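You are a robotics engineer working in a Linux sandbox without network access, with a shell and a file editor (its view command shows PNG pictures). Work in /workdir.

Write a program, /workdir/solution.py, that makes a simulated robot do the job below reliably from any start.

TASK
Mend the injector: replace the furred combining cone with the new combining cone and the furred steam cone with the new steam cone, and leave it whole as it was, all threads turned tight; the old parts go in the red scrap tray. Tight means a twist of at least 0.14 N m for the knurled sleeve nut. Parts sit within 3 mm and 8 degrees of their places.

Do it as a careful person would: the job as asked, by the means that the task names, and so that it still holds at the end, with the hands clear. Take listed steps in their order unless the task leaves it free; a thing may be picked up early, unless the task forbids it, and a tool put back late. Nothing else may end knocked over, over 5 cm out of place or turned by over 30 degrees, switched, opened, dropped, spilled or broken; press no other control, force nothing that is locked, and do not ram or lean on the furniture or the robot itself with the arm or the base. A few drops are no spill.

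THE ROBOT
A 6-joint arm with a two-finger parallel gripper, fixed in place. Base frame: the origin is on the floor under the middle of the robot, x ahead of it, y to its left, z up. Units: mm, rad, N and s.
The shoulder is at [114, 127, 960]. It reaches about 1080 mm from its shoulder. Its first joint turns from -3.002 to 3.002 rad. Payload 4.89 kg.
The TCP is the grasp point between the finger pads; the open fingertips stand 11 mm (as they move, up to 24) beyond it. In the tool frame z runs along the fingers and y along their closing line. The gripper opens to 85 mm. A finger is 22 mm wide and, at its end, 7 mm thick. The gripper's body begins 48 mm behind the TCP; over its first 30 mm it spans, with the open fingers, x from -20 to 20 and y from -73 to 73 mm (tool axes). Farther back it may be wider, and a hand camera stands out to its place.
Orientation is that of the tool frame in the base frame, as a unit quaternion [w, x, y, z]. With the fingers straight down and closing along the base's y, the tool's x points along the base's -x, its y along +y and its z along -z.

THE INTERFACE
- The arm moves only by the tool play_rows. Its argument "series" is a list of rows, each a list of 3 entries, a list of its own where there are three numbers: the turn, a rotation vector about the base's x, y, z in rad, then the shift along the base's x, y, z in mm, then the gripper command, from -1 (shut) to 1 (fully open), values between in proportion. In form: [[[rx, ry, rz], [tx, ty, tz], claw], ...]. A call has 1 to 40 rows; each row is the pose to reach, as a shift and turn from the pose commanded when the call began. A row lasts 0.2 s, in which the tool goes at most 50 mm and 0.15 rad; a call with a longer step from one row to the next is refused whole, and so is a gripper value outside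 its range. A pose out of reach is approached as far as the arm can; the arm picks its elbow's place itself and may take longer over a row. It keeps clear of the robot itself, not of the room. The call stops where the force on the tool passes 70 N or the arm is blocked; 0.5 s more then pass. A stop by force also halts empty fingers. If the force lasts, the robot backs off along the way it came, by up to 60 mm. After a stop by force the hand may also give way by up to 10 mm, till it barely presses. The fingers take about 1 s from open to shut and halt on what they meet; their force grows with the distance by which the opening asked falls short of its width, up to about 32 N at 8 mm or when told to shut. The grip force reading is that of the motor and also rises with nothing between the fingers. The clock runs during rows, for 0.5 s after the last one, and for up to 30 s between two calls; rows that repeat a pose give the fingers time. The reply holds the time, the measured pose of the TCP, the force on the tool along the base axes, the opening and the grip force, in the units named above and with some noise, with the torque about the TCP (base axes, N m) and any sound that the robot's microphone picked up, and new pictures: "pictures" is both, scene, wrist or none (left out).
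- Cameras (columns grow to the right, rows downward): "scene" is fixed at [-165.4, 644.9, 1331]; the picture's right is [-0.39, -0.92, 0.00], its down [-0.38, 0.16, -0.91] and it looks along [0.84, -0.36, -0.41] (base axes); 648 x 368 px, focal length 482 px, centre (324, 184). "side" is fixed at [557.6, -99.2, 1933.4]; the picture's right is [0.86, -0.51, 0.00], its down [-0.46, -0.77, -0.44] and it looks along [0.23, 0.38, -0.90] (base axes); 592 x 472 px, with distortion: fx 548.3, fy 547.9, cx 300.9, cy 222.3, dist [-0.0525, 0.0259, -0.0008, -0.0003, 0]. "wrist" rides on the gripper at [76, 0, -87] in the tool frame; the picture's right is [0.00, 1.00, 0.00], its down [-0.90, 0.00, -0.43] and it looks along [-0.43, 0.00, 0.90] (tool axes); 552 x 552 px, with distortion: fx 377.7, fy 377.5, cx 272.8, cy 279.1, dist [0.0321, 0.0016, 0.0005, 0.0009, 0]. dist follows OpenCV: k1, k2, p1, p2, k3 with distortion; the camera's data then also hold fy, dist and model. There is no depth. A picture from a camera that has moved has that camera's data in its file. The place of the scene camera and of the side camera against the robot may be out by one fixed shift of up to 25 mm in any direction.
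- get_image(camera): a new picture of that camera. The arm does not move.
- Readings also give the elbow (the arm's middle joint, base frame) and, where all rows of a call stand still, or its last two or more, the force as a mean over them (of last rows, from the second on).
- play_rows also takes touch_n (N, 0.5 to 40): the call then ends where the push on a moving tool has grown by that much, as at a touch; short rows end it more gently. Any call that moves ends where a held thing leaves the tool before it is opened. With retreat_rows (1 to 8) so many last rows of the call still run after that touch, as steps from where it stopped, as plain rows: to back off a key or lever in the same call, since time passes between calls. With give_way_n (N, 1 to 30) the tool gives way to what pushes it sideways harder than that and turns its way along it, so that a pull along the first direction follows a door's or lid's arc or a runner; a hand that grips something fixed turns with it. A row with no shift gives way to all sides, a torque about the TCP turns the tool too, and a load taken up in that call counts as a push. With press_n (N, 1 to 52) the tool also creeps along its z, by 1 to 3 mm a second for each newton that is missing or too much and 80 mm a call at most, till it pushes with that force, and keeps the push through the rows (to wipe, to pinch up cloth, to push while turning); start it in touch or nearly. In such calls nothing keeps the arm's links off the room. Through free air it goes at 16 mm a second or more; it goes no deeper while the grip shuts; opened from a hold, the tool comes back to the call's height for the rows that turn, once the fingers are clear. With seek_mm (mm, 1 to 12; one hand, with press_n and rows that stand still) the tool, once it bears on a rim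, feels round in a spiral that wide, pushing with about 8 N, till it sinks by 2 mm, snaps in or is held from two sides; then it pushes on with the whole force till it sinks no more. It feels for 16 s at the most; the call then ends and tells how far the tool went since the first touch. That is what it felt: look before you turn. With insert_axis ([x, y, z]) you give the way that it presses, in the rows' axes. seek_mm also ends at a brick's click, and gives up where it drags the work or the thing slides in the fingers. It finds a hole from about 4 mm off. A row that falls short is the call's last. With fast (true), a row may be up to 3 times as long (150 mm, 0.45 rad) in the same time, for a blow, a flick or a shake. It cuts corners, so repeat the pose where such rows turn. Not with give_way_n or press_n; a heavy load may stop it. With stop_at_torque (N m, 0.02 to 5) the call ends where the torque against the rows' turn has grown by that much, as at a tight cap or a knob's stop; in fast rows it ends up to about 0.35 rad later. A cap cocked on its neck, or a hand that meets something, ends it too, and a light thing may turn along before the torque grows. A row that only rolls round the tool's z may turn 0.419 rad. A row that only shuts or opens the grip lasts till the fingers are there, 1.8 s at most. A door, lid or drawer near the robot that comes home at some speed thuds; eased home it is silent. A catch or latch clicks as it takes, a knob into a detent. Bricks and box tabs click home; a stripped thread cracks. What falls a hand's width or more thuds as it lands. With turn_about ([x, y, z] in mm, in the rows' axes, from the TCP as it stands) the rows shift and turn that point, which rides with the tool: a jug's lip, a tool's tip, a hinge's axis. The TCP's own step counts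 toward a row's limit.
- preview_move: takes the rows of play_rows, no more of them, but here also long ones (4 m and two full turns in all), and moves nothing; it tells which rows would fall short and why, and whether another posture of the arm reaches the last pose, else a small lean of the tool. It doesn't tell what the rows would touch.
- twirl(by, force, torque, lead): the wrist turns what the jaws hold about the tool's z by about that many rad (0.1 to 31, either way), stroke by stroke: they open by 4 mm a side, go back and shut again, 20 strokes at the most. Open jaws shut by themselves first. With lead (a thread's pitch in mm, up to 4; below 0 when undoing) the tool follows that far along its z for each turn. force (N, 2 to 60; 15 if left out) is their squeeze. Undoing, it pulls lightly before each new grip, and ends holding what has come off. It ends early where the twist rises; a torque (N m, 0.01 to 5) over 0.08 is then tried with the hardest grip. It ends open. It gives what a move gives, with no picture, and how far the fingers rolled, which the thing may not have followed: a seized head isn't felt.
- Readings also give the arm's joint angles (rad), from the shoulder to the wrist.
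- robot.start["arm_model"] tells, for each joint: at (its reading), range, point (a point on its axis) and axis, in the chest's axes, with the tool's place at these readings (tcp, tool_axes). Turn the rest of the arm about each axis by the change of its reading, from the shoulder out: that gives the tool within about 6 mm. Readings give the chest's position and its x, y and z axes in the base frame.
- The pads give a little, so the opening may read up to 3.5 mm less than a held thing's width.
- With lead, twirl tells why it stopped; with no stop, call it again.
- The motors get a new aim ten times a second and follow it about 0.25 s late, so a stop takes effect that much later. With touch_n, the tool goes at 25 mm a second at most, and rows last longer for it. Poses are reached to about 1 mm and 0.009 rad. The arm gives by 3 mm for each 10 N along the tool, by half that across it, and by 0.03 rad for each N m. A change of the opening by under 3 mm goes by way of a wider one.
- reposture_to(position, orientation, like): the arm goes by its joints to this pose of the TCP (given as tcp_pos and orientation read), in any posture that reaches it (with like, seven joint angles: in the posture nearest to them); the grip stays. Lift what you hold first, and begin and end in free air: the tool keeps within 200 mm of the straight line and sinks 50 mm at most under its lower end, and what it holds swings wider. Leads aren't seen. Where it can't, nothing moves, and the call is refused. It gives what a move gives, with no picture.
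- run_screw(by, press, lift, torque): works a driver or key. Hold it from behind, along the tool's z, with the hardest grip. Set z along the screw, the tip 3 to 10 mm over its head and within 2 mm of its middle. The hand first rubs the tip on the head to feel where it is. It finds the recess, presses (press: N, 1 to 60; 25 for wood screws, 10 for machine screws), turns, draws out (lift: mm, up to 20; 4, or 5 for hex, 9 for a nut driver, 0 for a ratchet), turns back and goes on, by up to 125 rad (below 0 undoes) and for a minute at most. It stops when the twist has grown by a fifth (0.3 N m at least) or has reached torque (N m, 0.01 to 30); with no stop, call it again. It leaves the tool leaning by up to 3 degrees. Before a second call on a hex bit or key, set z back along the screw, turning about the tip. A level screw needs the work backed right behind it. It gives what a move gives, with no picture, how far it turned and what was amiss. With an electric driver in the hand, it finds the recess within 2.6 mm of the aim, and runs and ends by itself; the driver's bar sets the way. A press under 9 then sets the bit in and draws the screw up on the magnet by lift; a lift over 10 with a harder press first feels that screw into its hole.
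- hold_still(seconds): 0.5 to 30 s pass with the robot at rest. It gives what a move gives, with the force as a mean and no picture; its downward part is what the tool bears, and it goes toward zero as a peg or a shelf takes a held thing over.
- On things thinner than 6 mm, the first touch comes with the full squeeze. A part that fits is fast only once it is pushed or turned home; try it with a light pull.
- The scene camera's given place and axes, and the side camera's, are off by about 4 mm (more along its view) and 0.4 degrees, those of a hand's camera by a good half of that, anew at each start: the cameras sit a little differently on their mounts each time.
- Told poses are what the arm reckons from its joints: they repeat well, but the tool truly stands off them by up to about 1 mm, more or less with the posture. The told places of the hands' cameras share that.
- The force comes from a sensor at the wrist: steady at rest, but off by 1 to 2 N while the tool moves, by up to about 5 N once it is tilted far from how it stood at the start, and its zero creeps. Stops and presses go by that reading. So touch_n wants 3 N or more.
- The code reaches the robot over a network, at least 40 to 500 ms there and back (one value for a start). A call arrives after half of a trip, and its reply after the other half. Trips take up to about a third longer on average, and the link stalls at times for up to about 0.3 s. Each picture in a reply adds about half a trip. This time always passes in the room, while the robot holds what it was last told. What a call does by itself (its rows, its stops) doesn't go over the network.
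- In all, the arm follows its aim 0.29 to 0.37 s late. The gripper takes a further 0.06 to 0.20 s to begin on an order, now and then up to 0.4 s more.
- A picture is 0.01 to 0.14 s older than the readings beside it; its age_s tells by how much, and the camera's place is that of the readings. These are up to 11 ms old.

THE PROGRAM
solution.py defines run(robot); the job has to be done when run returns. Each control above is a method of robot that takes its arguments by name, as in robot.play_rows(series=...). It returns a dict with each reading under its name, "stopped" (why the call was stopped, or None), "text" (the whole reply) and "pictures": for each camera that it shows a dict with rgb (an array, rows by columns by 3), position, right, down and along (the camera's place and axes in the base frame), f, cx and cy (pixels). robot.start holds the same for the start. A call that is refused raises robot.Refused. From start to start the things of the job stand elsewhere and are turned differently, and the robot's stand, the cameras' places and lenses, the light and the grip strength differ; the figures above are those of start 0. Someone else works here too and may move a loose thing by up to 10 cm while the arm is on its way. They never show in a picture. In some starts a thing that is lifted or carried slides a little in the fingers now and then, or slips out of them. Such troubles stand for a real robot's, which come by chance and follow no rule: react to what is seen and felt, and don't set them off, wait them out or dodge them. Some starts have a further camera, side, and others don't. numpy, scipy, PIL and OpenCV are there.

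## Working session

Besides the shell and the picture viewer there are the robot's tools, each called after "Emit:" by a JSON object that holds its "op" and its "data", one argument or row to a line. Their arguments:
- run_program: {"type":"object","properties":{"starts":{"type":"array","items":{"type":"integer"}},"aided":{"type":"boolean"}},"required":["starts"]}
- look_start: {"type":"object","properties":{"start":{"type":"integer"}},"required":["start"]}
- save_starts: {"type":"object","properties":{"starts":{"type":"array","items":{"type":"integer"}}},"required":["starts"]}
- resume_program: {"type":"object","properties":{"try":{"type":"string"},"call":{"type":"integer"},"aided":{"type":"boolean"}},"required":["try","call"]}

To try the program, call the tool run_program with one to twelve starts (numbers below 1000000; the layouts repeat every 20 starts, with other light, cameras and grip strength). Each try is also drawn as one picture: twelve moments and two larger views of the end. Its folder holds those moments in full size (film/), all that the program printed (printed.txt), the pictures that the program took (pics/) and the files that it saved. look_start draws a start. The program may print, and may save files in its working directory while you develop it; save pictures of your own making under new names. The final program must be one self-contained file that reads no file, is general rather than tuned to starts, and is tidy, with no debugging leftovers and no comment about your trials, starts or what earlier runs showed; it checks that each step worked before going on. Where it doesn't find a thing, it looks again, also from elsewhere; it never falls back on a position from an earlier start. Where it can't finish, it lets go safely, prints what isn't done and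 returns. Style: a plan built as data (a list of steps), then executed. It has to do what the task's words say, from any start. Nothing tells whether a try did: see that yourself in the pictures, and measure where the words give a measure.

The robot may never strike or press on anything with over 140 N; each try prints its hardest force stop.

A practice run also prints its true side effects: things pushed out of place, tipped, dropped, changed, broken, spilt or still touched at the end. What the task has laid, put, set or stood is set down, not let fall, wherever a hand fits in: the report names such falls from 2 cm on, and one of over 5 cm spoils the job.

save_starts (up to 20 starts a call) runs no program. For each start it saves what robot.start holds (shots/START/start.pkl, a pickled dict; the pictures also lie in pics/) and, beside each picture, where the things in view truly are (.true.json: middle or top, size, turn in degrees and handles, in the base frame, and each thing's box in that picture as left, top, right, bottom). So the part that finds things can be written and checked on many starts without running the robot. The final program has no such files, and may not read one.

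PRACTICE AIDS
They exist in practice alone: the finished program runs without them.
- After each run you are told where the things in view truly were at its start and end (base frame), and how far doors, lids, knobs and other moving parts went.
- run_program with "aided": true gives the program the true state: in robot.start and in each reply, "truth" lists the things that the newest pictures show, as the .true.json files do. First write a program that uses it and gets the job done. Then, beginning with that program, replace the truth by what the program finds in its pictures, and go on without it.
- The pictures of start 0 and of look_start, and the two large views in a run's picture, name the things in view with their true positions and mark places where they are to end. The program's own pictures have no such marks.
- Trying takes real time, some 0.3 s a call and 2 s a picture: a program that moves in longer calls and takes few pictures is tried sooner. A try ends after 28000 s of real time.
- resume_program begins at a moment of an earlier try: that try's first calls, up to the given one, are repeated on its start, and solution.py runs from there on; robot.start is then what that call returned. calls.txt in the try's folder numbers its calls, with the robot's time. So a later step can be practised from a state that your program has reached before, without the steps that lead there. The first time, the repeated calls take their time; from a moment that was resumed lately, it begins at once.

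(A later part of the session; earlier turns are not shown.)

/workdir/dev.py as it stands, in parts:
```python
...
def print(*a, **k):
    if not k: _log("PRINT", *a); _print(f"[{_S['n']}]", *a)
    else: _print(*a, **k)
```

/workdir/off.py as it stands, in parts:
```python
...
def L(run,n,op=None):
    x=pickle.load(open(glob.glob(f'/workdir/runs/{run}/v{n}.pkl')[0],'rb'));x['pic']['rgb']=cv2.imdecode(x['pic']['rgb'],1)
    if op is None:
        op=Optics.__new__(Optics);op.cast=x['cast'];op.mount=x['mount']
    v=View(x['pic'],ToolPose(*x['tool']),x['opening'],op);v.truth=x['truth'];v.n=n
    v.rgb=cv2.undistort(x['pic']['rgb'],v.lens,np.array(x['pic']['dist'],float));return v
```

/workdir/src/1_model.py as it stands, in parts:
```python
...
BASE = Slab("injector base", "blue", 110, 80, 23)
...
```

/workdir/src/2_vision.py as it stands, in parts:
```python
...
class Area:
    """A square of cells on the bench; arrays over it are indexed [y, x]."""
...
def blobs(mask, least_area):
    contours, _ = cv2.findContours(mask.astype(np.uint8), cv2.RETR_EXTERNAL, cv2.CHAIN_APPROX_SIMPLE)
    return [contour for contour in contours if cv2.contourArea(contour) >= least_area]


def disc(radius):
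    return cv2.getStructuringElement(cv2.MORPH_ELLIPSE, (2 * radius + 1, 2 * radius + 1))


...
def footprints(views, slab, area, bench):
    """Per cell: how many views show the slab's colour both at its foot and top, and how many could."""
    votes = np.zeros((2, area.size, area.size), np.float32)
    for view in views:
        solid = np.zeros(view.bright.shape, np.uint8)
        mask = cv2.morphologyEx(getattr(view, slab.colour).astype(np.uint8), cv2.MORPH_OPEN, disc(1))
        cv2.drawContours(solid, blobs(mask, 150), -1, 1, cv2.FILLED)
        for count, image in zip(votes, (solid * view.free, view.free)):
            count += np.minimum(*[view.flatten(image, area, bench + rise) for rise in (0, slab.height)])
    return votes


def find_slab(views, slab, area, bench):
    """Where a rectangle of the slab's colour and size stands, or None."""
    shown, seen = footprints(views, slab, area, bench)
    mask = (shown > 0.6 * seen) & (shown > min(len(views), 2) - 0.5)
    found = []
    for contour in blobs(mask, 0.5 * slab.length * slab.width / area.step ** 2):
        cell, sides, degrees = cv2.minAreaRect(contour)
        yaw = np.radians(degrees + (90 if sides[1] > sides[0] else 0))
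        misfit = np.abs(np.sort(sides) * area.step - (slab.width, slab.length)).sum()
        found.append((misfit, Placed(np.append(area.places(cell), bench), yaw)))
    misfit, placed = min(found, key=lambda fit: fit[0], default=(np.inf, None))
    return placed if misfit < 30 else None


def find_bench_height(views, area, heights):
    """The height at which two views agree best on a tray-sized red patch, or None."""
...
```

View /workdir/viz/s.png

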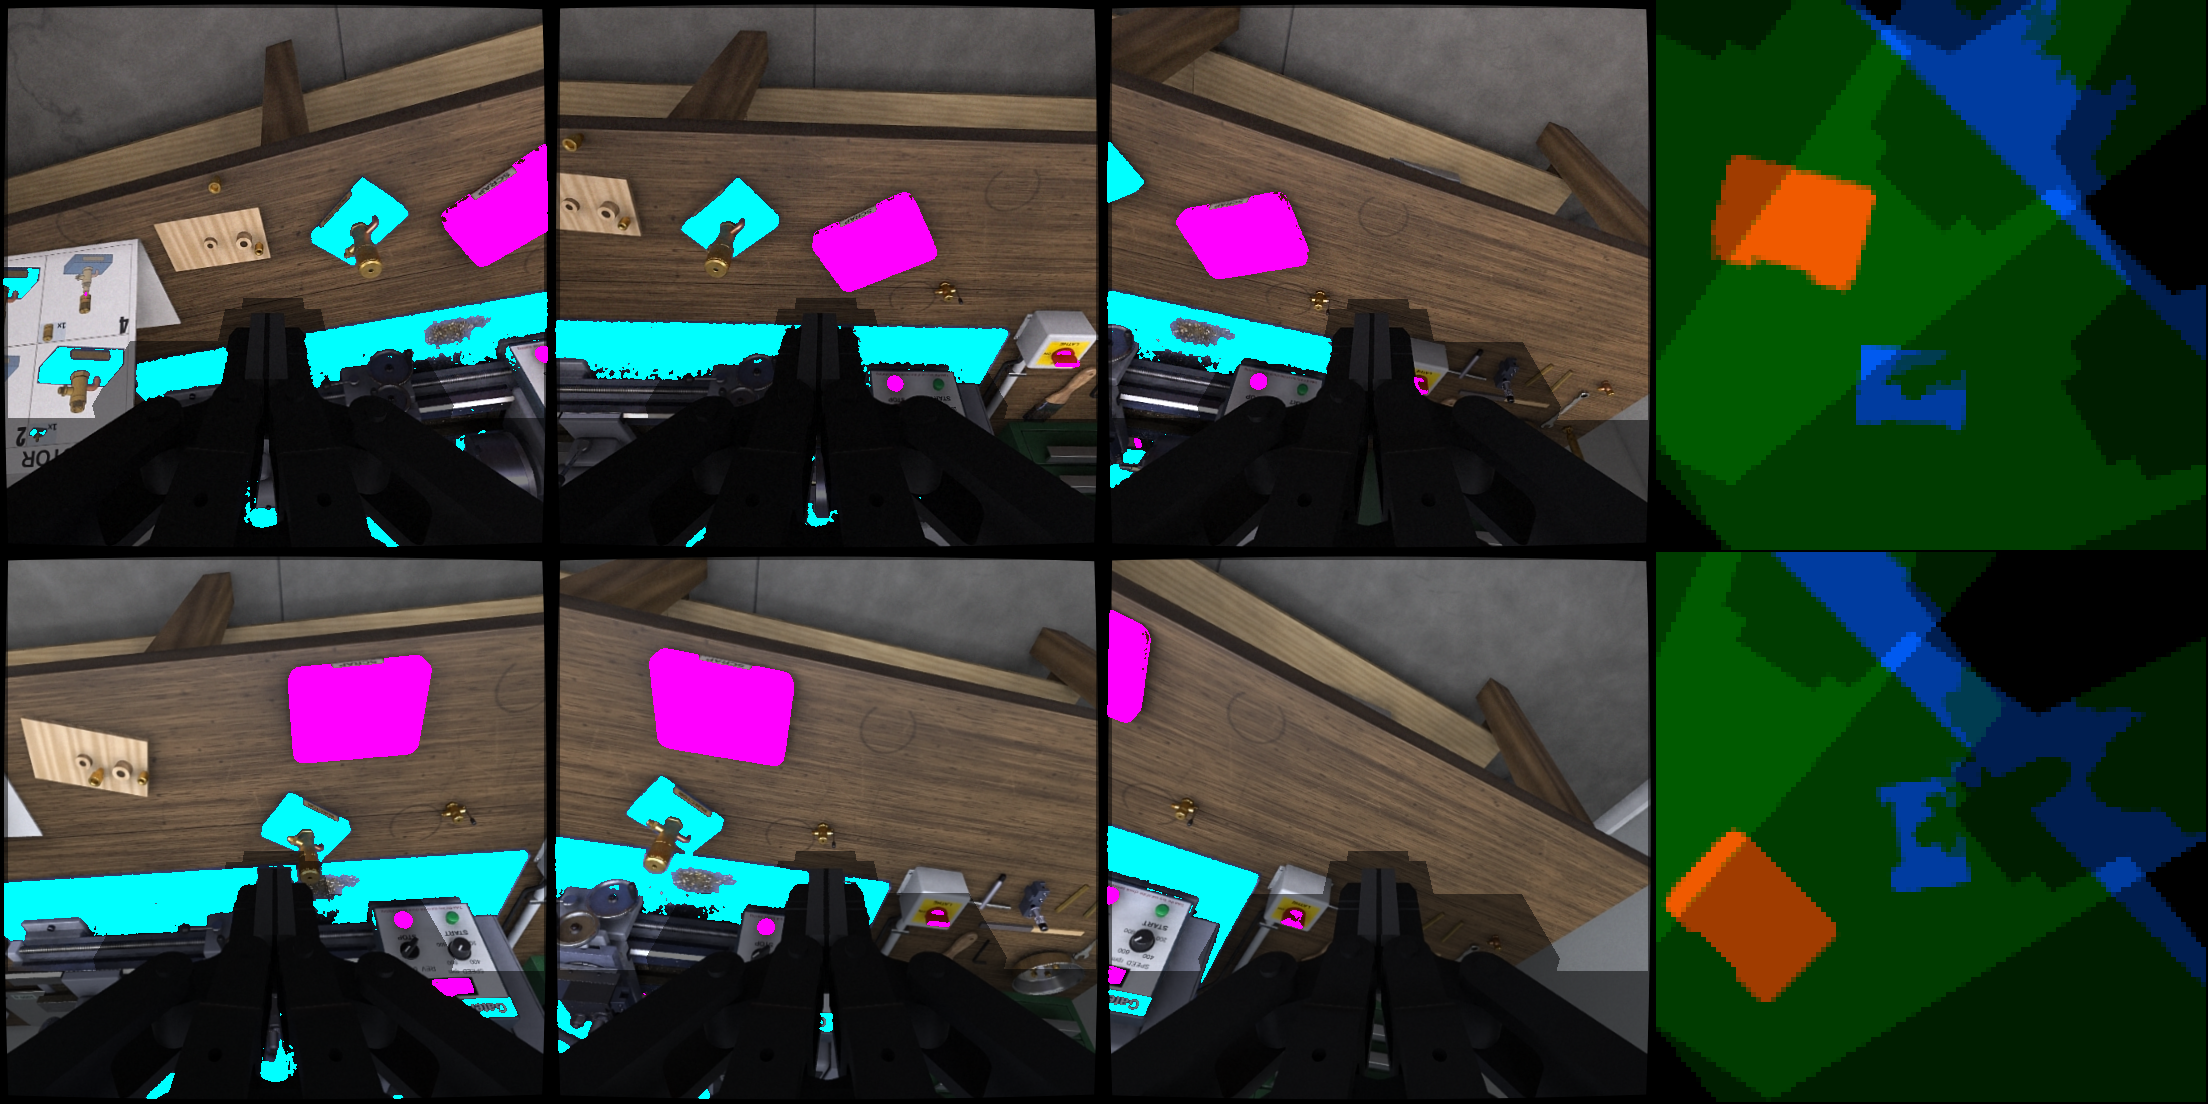

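```bash
cd /workdir && python3 - <<'EOF'
s=open('src/2_vision.py').read()
old=s[s.index('        cv2.drawContours(solid, blobs(mask, 150)'):s.index('        for count, image in zip(votes')]
new='''        for contour in blobs(mask, 150):
            slab_sized = cv2.minEnclosingCircle(contour)[1] < 0.8 * slab.length * view.lens[0, 0] / (view.position[2] - bench)
            cv2.drawContours(solid, [cv2.convexHull(contour) if slab_sized else contour], -1, 1, cv2.FILLED)
'''
s=s.replace(old,new)
s=s.replace('''    found = []
    for contour in blobs(mask, 0.5 * slab.length''','''    mask = cv2.morphologyEx(mask.astype(np.uint8), cv2.MORPH_CLOSE, disc(int(6 / area.step)))
    found = []
    for contour in blobs(mask, 0.35 * slab.length''')
s=s.replace("np.abs(np.sort(sides) * area.step - (slab.width","np.abs((np.sort(sides) + 1) * area.step - (slab.width")
open('src/2_vision.py','w').write(s)
EOF
python3 -c "
from off import *
for s in (0,9,4,17):
    vs=[L(f'009_start{s}',n) for n in (3,5)]
    a=Area(np.zeros(3),1300,5);h=find_bench_height(vs,a,np.arange(700,1000,7.))
    print(h,[find_slab(vs,BASE,a,h) for h in (850,870)])
"; awk '/^4[5-9] |^[5-9][0-9] /{p=1} p' runs/009_start4/log.txt | head -105 | cut -c1-330
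```

```text
854.0 [Placed(centre=array([657.5, 515. , 850. ]), yaw=np.float64(3.141592653589793)), Placed(centre=array([645., 505., 870.]), yaw=np.float64(3.141592653589793))]
854.0 [Placed(centre=array([672.85, 619.73, 850.  ]), yaw=np.float64(1.6951513272827368)), Placed(centre=array([657.65, 608.95, 870.  ]), yaw=np.float64(1.7126933779683855))]
861.0 [Placed(centre=array([661.8, 514.9, 850. ]), yaw=np.float64(2.49809150807632)), Placed(centre=array([648.2, 510.1, 870. ]), yaw=np.float64(2.49809150807632))]
861.0 [Placed(centre=array([697.09, 486.49, 850.  ]), yaw=np.float64(1.9655874546879324)), Placed(centre=array([678.36, 482.84, 870.  ]), yaw=np.float64(1.9513026580749109))]
45 t103 play1 {'pictures': 'wrist'} <[-282.7  552.  1281. ] yaw-243 tilt17> roll-0.13 w0.0 F[-1.2, 1.4, 0.0] T-0.01   [new comb [773.0, 369.0, 884.0] t0] [new steam [841.0, 329.0, 866.0] t90] [nut [652.0, 513.0, 951.0] t0]
   . find_bench_height ((v41, v43, v45), , ) -> None [1.1s]
PRINT find the injector and map the bench: the injector and the scrap tray were not found
== regroup ()
46 t109 play24  <[ 495.4  372.7 1280.6] yaw37 tilt17> roll-0.19 w0.0 F[-2.9, -0.8, -1.0] T-0.03   
47 t110 play1 {'pictures': 'wrist'} <[ 495.1  372.8 1280.7] yaw37 tilt17> roll-0.19 w0.0 F[-2.6, -0.7, -1.2] T-0.03   [new comb [773.0, 369.0, 884.0] t0] [new steam [841.0, 329.0, 866.0] t90] [nut [652.0, 513.0, 951.0] t0]
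48 t112 play7  <[ 363.   502.6 1281.5] yaw54 tilt17> roll-0.16 w0.0 F[-2.0, -0.6, -0.5] T-0.04   
49 t113 play1 {'pictures': 'wrist'} <[ 363.1  502.7 1281.5] yaw54 tilt17> roll-0.16 w0.0 F[-2.5, 0.0, -0.7] T-0.07   [new comb [773.0, 369.0, 884.0] t0] [new steam [841.0, 329.0, 866.0] t90] [nut [652.0, 513.0, 951.0] t0]
   . find_bench_height ((v47, v49), , ) -> 859.100 [0.9s]
== survey (, [758.75 776.25 859.1 ], 869.100)
50 t116 play5  <[ 366.6  619.6 1213.4] yaw59 tilt0> roll-0.12 w0.0 F[-0.8, -0.9, 0.0] T0.02   
51 t116 play1 {'pictures': 'wrist'} <[ 366.4  619.7 1214.4] yaw59 tilt0> roll-0.12 w0.0 F[-1.1, -0.5, -0.9] T0.01   [new comb [773.0, 369.0, 884.0] t0] [new steam [841.0, 329.0, 866.0] t90] [nut [652.0, 513.0, 951.0] t0]
52 t118 play5  <[ 474.9  619.1 1213.3] yaw53 tilt0> roll-0.12 w0.0 F[-0.9, -0.5, -0.1] T0.0   
53 t119 play1 {'pictures': 'wrist'} <[ 474.7  619.3 1213.4] yaw53 tilt0> roll-0.12 w0.0 F[-0.7, -0.5, -0.4] T0.0   [new comb [773.0, 369.0, 884.0] t0] [new steam [841.0, 329.0, 866.0] t90] [nut [652.0, 513.0, 951.0] t0]
54 t121 play5  <[ 503.6  514.3 1214.5] yaw46 tilt0> roll-0.14 w0.0 F[-1.1, 0.8, -1.2] T0.0   
55 t122 play1 {'pictures': 'wrist'} <[ 503.6  514.4 1214.5] yaw46 tilt0> roll-0.14 w0.0 F[-0.7, 0.4, -0.5] T0.0   [new comb [773.0, 369.0, 884.0] t0] [new steam [841.0, 329.0, 866.0] t90] [nut [652.0, 513.0, 951.0] t0]
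56 t124 play4  <[ 607.5  488.  1213.9] yaw38 tilt0> roll-0.12 w0.0 F[-1.3, -0.5, -0.5] T0.01   
57 t125 play1 {'pictures': 'wrist'} <[ 607.4  488.2 1213.8] yaw39 tilt0> roll-0.13 w0.0 F[-0.4, -0.5, -0.6] T0.0   [new comb [773.0, 369.0, 884.0] t0] [new steam [841.0, 329.0, 866.0] t90] [nut [652.0, 513.0, 951.0] t0] [furred steam [652.0, 513.0, 956.0] t0]
58 t126 play4  <[ 611.6  381.8 1214.3] yaw32 tilt0> roll-0.15 w0.0 F[-0.9, 0.2, -0.2] T0.0   
59 t128 play1 {'pictures': 'wrist'} <[ 611.7  381.7 1214.3] yaw32 tilt0> roll-0.15 w0.0 F[-1.0, 0.1, -0.3] T0.01   [new comb [773.0, 369.0, 884.0] t0] [new steam [841.0, 329.0, 866.0] t90] [nut [652.0, 513.0, 951.0] t0]
   . find_bench_height ((v51, v53, v55, v57, v59), , ) -> 859.100 [0.8s]
   . bench 859.0999999999999 {'scrap tray': ([538.6, 644.0], 126), 'injector base': ([655.0, 511.9], 143), 'cone board': ([739.5, 365.0], 138)} {'brass': [[775.0, 368.0, 885.0], [506.0, 830.0, 865.0], [842.0, 326.0, 865.0]], 'furred': []} mount [0. 0. 0. 0. 0. 0.] views [51, 53, 55, 57, 59]
##### calibrate the wrist camera
60 t130 play1  <[ 611.7  381.7 1214.3] yaw32 tilt0> roll-0.15 w45.2 F[-1.2, 0.1, -0.3] T0.01   
61 t132 play6  <[ 615.9  481.1 1080.9] yaw38 tilt0> roll-0.14 w45.2 F[-1.1, 0.1, -0.1] T0.0   
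62 t133 play1 {'pictures': 'wrist'} <[ 615.9  480.9 1081.1] yaw38 tilt0> roll-0.14 w45.2 F[-0.7, 0.6, -0.1] T0.0   [new comb [773.0, 369.0, 884.0] t0] [new steam [841.0, 329.0, 866.0] t90] [nut [652.0, 513.0, 951.0] t0] [furred steam [652.0, 513.0, 956.0] t0]
   . spot_rings (v62, shape42, [654.98 511.89 971.1 ], 16) -> ([651.71 512.17 971.1 ], 0.312) 
   . triangulate ((v62), ([651.71 512.17 971.1 ]), 971.100, 5) -> ([651.71 512.17 971.1 ], 0.000) 
63 t136 play13  <[ 619.8  487.7 1071.5] yaw-236 tilt0> roll-1.63 w45.2 F[-0.3, -0.3, -0.5] T0.01   
64 t137 play1 {'pictures': 'wrist'} <[ 619.8  487.7 1071.6] yaw-236 tilt0> roll-1.62 w45.2 F[0.2, -0.5, -0.4] T0.01   [new comb [773.0, 369.0, 884.0] t0] [new steam [841.0, 329.0, 866.0] t90] [nut [652.0, 513.0, 951.0] t0] [furred steam [652.0, 513.0, 956.0] t0]
   . spot_rings (v64, shape42, [651.71 512.17 971.1 ], 16) -> ([652.01 513.03 971.1 ], 0.374) 
   . triangulate ((v62, v64), ([651.71 512.17 971.1 ], [652.01 513.03 971.1 ]), 971.100, 5) -> ([651.95 512.7  970.86], 0.409) 
65 t139 play3  <[ 644.   505.8 1020.4] yaw-236 tilt0> roll-1.62 w45.2 F[-1.1, 0.6, -0.1] T0.01   
66 t140 play1 {'pictures': 'wrist'} <[ 644.   505.8 1020.6] yaw-236 tilt0> roll-1.62 w45.2 F[-0.9, 1.0, -0.4] T0.02   [new comb [773.0, 369.0, 884.0] t0] [new steam [841.0, 329.0, 866.0] t90] [nut [652.0, 513.0, 951.0] t0] [furred steam [652.0, 513.0, 956.0] t0]
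   . spot_rings (v66, shape42, [651.95 512.7  970.86], 9) -> ([652.06 512.93 970.86], 0.385) 
   . triangulate ((v62, v64, v66), ([651.71 512.17 971.1 ], [652.01 513.03 971.1 ], [652.06 512.93 970.86]), 970.860, 5) -> ([652.   512.81 970.78], 0.483) 
67 t144 play17  <[ 644.   506.8 1021. ] yaw38 tilt0> roll-0.12 w45.2 F[-0.9, -0.4, -0.2] T0.02   
68 t145 play1 {'pictures': 'wrist'} <[ 643.9  506.7 1021. ] yaw38 tilt0> roll-0.12 w45.2 F[-0.8, 0.1, -0.3] T0.02   [new comb [773.0, 369.0, 884.0] t0] [new steam [841.0, 329.0, 866.0] t90] [nut [652.0, 513.0, 951.0] t0] [furred steam [652.0, 513.0, 956.0] t0]
   . spot_rings (v68, shape42, [652.   512.81 970.78], 9) -> ([651.37 512.5  970.78], 0.304) 
   . triangulate ((v62, v64, v66, v68), ([651.71 512.17 971.1 ], [652.01 513.03 971.1 ], [652.06 512.93 970.86], [651.37 512.5  970.78]), 970.784, 5) -> ([651.93 512.91 970.37], 0.460) 
69 t150 play17  <[ 643.6  506.9 1020. ] yaw-48 tilt0> roll1.37 w45.2 F[-0.9, 0.4, -0.2] T0.01   
70 t150 play1 {'pictures': 'wrist'} <[ 643.6  506.9 1020. ] yaw-48 tilt0> roll1.37 w45.2 F[-1.1, 0.5, 0.0] T0.02   [new comb [773.0, 369.0, 884.0] t0] [new steam [841.0, 329.0, 866.0] t90] [nut [652.0, 513.0, 951.0] t0] [furred steam [652.0, 513.0, 956.0] t0]
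   . spot_rings (v70, shape42, [651.93 512.91 970.37], 9) -> ([651.31 512.36 970.37], 0.357) 
   . triangulate ((v62, v64, v66, v68, v70), ([651.71 512.17 971.1 ], [652.01 513.03 971.1 ], [652.06 512.93 970.86], [651.37 512.5  970.78], [651.31 512.36 970.37]), 970.374, 5) -> ([651.75 512.72 970.62], 0.595) 
71 t152 play3  <[ 620.6  487.6 1070.7] yaw-48 tilt0> roll1.37 w45.2 F[-0.5, -0.1, -0.6] T0.0   
72 t153 play1 {'pictures': 'wrist'} <[ 620.7  487.8 1070.5] yaw-48 tilt0> roll1.37 w45.2 F[-0.4, 0.0, -0.8] T0.0   [new comb [773.0, 369.0, 884.0] t0] [new steam [841.0, 329.0, 866.0] t90] [nut [652.0, 513.0, 951.0] t0] [furred steam [652.0, 513.0, 956.0] t0]
   . spot_rings (v72, shape42, [651.75 512.72 970.62], 9) -> ([651.28 512.57 970.62], 0.367) 
   . triangulate ((v62, v64, v66, v68, v70, v72), ([651.71 512.17 971.1 ], [652.01 513.03 971.1 ], [652.06 512.93 970.86], [651.37 512.5  970.78], [651.31 512.36 970.37], [651.28 512.57 970.62]), 970.615, 5) -> ([651.68 512.69 970.59], 0.616) 
   . solve_mount ((v62, v64, v66, v68, v70, v72), ([276.65 321.99], [196.47 262.43], [246.81 306.02], [273.82 321.42], [295.39 303.55], [345.02 259.79]), [651.68 512.69 970.59], 20) -> ([651.48 512.84 970.24], 0.216) 
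73 t155 play1  <[ 620.7  487.7 1070.5] yaw-48 tilt0> roll1.37 w0.0 F[-0.2, -0.6, -0.7] T0.0   
   . upright (, Hold([ 0.    0.   24.23],0.0deg), [651.48 512.84 978.24], 0) -> <[ 651.5  512.8 1002.5] yaw30 tilt0> 
74 t158 play14  <[ 651.6  513.2 1014.6] yaw30 tilt0> roll0.02 w0.0 F[-0.6, -0.5, -0.2] T0.01   
75 t162 play39 {'touch_n': 4} <[651.8 513.2 995.8] yaw30 tilt0> roll0.02 w0.0 F[-0.8, 0.2, 0.6] T0.03 STOP stopped in row 17: the force on the tool changed by as much as was ask  
76 t165 play8  <[ 651.1  513.2 1048.3] yaw30 tilt0> roll0.02 w0.0 F[-0.5, -0.2, -0.7] T-0.01   
   . feel_top (, 120) -> 971.565 
   . solve_mount ((v62, v64, v66, v68, v70, v72), ([276.65 321.99], [196.47 262.43], [246.81 306.02], [273.82 321.42], [295.39 303.55], [345.02 259.79]), [651.48 512.84 971.57], 0.200) -> ([651.46 512.84 971.56], 0.220) 
   . bench 859.5594642344255 {'scrap tray': ([537.6, 644.4], 126), 'injector base': ([654.2, 513.0], 144), 'cone board': ([738.8, 365.8], 138)} {'brass': [[505.0, 831.0, 866.0], [774.0, 369.0, 886.0], [841.0, 327.0, 866.0]], 'furred': []} mount [ 0.05  0.72 -0.32  1.61  2.29 -0.71] views [51, 53, 55, 57, 59]
##### find the new combining cone
   . fit_part ((v51, v53, v55, v57, v59), new combining cone, [505.15 830.88 865.56], [859.56]) -> (([501.91 818.8  867.06], [0.06 1.   0.  ]), 0.618) 
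   . fit_part ((v51, v53, v55, v57, v59), new combining cone, [773.77 369.03 885.56], [869.56]) -> (([773.47 369.03 897.56], [ 0.  0. -1.]), 0.812) 
   . fit_part ((v51, v53, v55, v57, v59), new combining cone, [841.38 327.   865.56], [859.56]) -> (([840.78 327.6  859.56], [0. 0. 1.]), 0.498) 
##### find the new steam cone
   . fit_part ((v51, v53, v55, v57, v59), new steam cone, [505.15 830.88 865.56], [859.56]) -> (([501.25 821.28 881.56], [ 0.  0. -1.]), 0.550) 
   . fit_part ((v51, v53, v55, v57, v59), new steam cone, [773.77 369.03 885.56], [869.56]) -> (([776.47 368.43 891.56], [ 0.  0. -1.]), 0.742) 
   . fit_part ((v51, v53, v55, v57, v59), new steam cone, [841.38 327.   865.56], [859.56]) -> (([846.36 320.15 865.56], [-0.53  0.85  0.  ]), 0.665) 
##### unscrew the sleeve nut and stand it aside
== pick (, sleeve nut, 3.142)
   . upright (, Hold([ 0.    0.   -8.08],0.0deg), [651.46 512.84 971.56], 42, 2.400) -> <[651.5 512.8 963.5] yaw-45 tilt0> 
77 t167 play1  <[ 651.2  513.3 1048.2] yaw30 tilt0> roll0.02 w34.8 F[-0.8, -0.1, -1.4] T-0.01   
78 t170 play13  <[ 651.5  513.  1015.3] yaw-45 tilt0> roll1.33 w34.8 F[-1.3, -0.1, -0.6] T0.02   
79 t171 play1 {'pictures': 'wrist'} <[ 651.5  513.  1015.4] yaw-45 tilt0> roll1.33 w34.8 F[-1.2, 0.1, -0.3] T0.02   [new comb [773.0, 369.0, 884.0] t0] [new steam [841.0, 329.0, 866.0] t90] [nut [652.0, 513.0, 951.0] t0] [furred steam [652.0, 513.0, 956.0] t0]
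   . spot_rings (v79, shape42, [651.46 512.84 971.56], 4) -> ([651.57 512.91 971.56], 0.352) 
   . last_look (, sleeve nut, ([651.46 512.84 971.56], [-0. -0. -1.])) -> ([651.57 512.91 971.56], [-0. -0. -1.]) 
80 t175 play13 {'touch_n': 4} <[652.  512.4 967.4] yaw-45 tilt0> roll1.32 w34.8 F[-1.2, -0.2, -0.3] T0.03   
81 t176 play4 {'touch_n': 4} <[652.1 513.6 963.6] yaw-45 tilt0> roll1.33 w34.8 F[-0.5, 0.1, 0.4] T0.02   
82 t240 twir0 {'by': -31, 'lead': -1.0, 'force': 25} <[651.2 513.7 965.7] yaw-175 tilt1> roll-2.68 w42.4 F[-0.5, 0.0, -1.1] T0.0  fingers rolled: -13.456 strokes: 6 
83 t245 play20  <[651.3 513.8 966.1] yaw32 tilt0> roll-0.01 w42.4 F[-0.7, 0.4, -1.1] T0.0   
84 t248 play11  <[651.2 513.6 965.2] yaw-45 tilt0> roll1.33 w42.4 F[-0.7, 0.6, -1.5] T0.01   
85 t319 twir0 {'by': -31, 'lead': -1.0, 'force': 25} <[652.1 513.6 966.8] yaw-176 tilt0> roll-2.68 w42.0 F[-1.4, 0.2, -0.2] T0.01  fingers rolled: -16.581 strokes: 6 
86 t324 play20  <[651.9 513.6 967. ] yaw31 tilt0> roll-0.01 w42.0 F[-1.6, 0.1, -0.9] T0.01   
87 t327 play11  <[652.1 513.6 967.3] yaw-45 tilt0> roll1.32 w42.0 F[-1.6, 0.2, 0.0] T-0.01   
88 t402 twir0 {'by': -31, 'lead': -1.0, 'force': 25} <[651.9 513.5 970. ] yaw-175 tilt0> roll-2.69 w42.0 F[-1.5, 0.1, -0.7] T0.01  fingers rolled: -16.581 strokes: 6 
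89 t407 play20  <[651.9 513.8 970.3] yaw32 tilt0> roll-0.01 w42.0 F[-1.1, 0.1, 0.2] T0.01   
90 t410 play11  <[651.7 513.2 970.2] yaw-45 tilt0> roll1.33 w42.0 F[-0.7, 0.4, -0.3] T0.01   
PRINT unscrew the sleeve nut and stand it aside: the sleeve nut does not come off
== regroup ()
91 t412 play8  <[ 651.9  513.1 1021.7] yaw-45 tilt0> roll1.32 w42.0 F[-1.9, 0.4, -1.5] T-0.01   
== survey (, [651.57 512.91 859.56], 859.559)
92 t415 play11  <[ 599.   275.9 1204.7] yaw25 tilt0> roll-0.18 w42.0 F[-0.8, 0.2, -0.3] T0.0   
93 t416 play1 {'pictures': 'wrist'} <[ 599.   276.1 1204.7] yaw25 tilt0> roll-0.18 w42.0 F[-0.7, -0.5, -0.8] T0.01   [new comb [773.0, 369.0, 884.0] t0] [new steam [841.0, 329.0, 866.0] t90] [nut [652.0, 513.0, 955.0] t0]
94 t418 play5  <[ 597.9  399.2 1204.8] yaw34 tilt0> roll-0.15 w42.0 F[-1.2, -0.5, 0.0] T0.01   
95 t419 play1 {'pictures': 'wrist'} <[ 597.9  399.1 1204.8] yaw34 tilt0> roll-0.15 w42.0 F[-1.1, -0.5, -0.1] T0.02   [new comb [773.0, 369.0, 884.0] t0] [new steam [841.0, 329.0, 866.0] t90] [nut [652.0, 513.0, 955.0] t0]
96 t421 play5  <[ 484.6  447.2 1204.7] yaw43 tilt0> roll-0.15 w42.0 F[-0.7, 0.4, -0.9] T0.01   
97 t422 play1 {'pictures': 'wrist'} <[ 484.9  447.  1204.6] yaw43 tilt0> roll-0.15 w42.0 F[-1.0, 0.7, -0.3] T0.01   [new comb [773.0, 369.0, 884.0] t0] [new steam [841.0, 329.0, 866.0] t90] [nut [652.0, 513.0, 955.0] t0]
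98 t424 play5  <[ 445.6  563.8 1204.4] yaw52 tilt0> roll-0.13 w42.0 F[-0.7, -0.3, -0.7] T0.01   
99 t425 play1 {'pictures': 'wrist'} <[ 445.7  563.8 1204.2] yaw52 tilt0> roll-0.13 w42.0 F[-0.6, -0.6, -0.3] T0.01   [new comb [773.0, 369.0, 884.0] t0] [new steam [841.0, 329.0, 866.0] t90] [nut [652.0, 513.0, 955.0] t0]
100 t427 play5  <[ 323.4  574.8 1205.1] yaw61 tilt0> roll-0.13 w42.0 F[-0.4, 0.0, -1.1] T0.0   
101 t428 play1 {'pictures': 'wrist'} <[ 323.4  574.8 1205.1] yaw61 tilt0> roll-0.13 w42.0 F[-0.6, 0.1, -1.2] T-0.01   [new comb [773.0, 369.0, 884.0] t0] [new steam [841.0, 329.0, 866.0] t90] [nut [652.0, 513.0, 955.0] t0]
   . bench 859.5594642344255 {'scrap tray': ([537.8, 644.8], 126), 'injector base': ([654.0, 513.1], 144), 'cone board': ([739.4, 366.2], 138)} {'brass': [[841.0, 326.0, 866.0], [777.0, 369.0, 882.0]], 'furred': []} mount [ 0.05  0.72 -0.32  1.61  2.29 -0.71] views [93, 95, 97, 99, 101]
102 t430 play1  <[ 323.4  574.8 1205.1] yaw61 tilt0> roll-0.13 w0.0 F[-0.7, 0.2, -0.8] T-0.01   
   . upright (, Hold([ 0.    0.   24.23],0.0deg), [ 651.57  512.91 1016.56], 0) -> <[ 651.6  512.9 1040.8] yaw30 tilt0> 
103 t433 play12  <[ 650.8  512.8 1052.4] yaw30 tilt0> roll0.02 w0.0 F[-0.7, 0.2, -0.1] T0.01   
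104 t440 play39 {'touch_n': 4} <[651.9 513.2 999.8] yaw30 tilt0> roll0.01 w0.0 F[-1.0, 0.5, 1.2] T0.01 STOP stopped in row 31: the force on the tool changed by as much as was ask  
105 t442 play8  <[ 651.5  513.2 1051.6] yaw30 tilt0> roll0.01 w0.0 F[-0.3, 0.2, -1.3] T0.0   
   . feel_top (, 157) -> 975.565 
```

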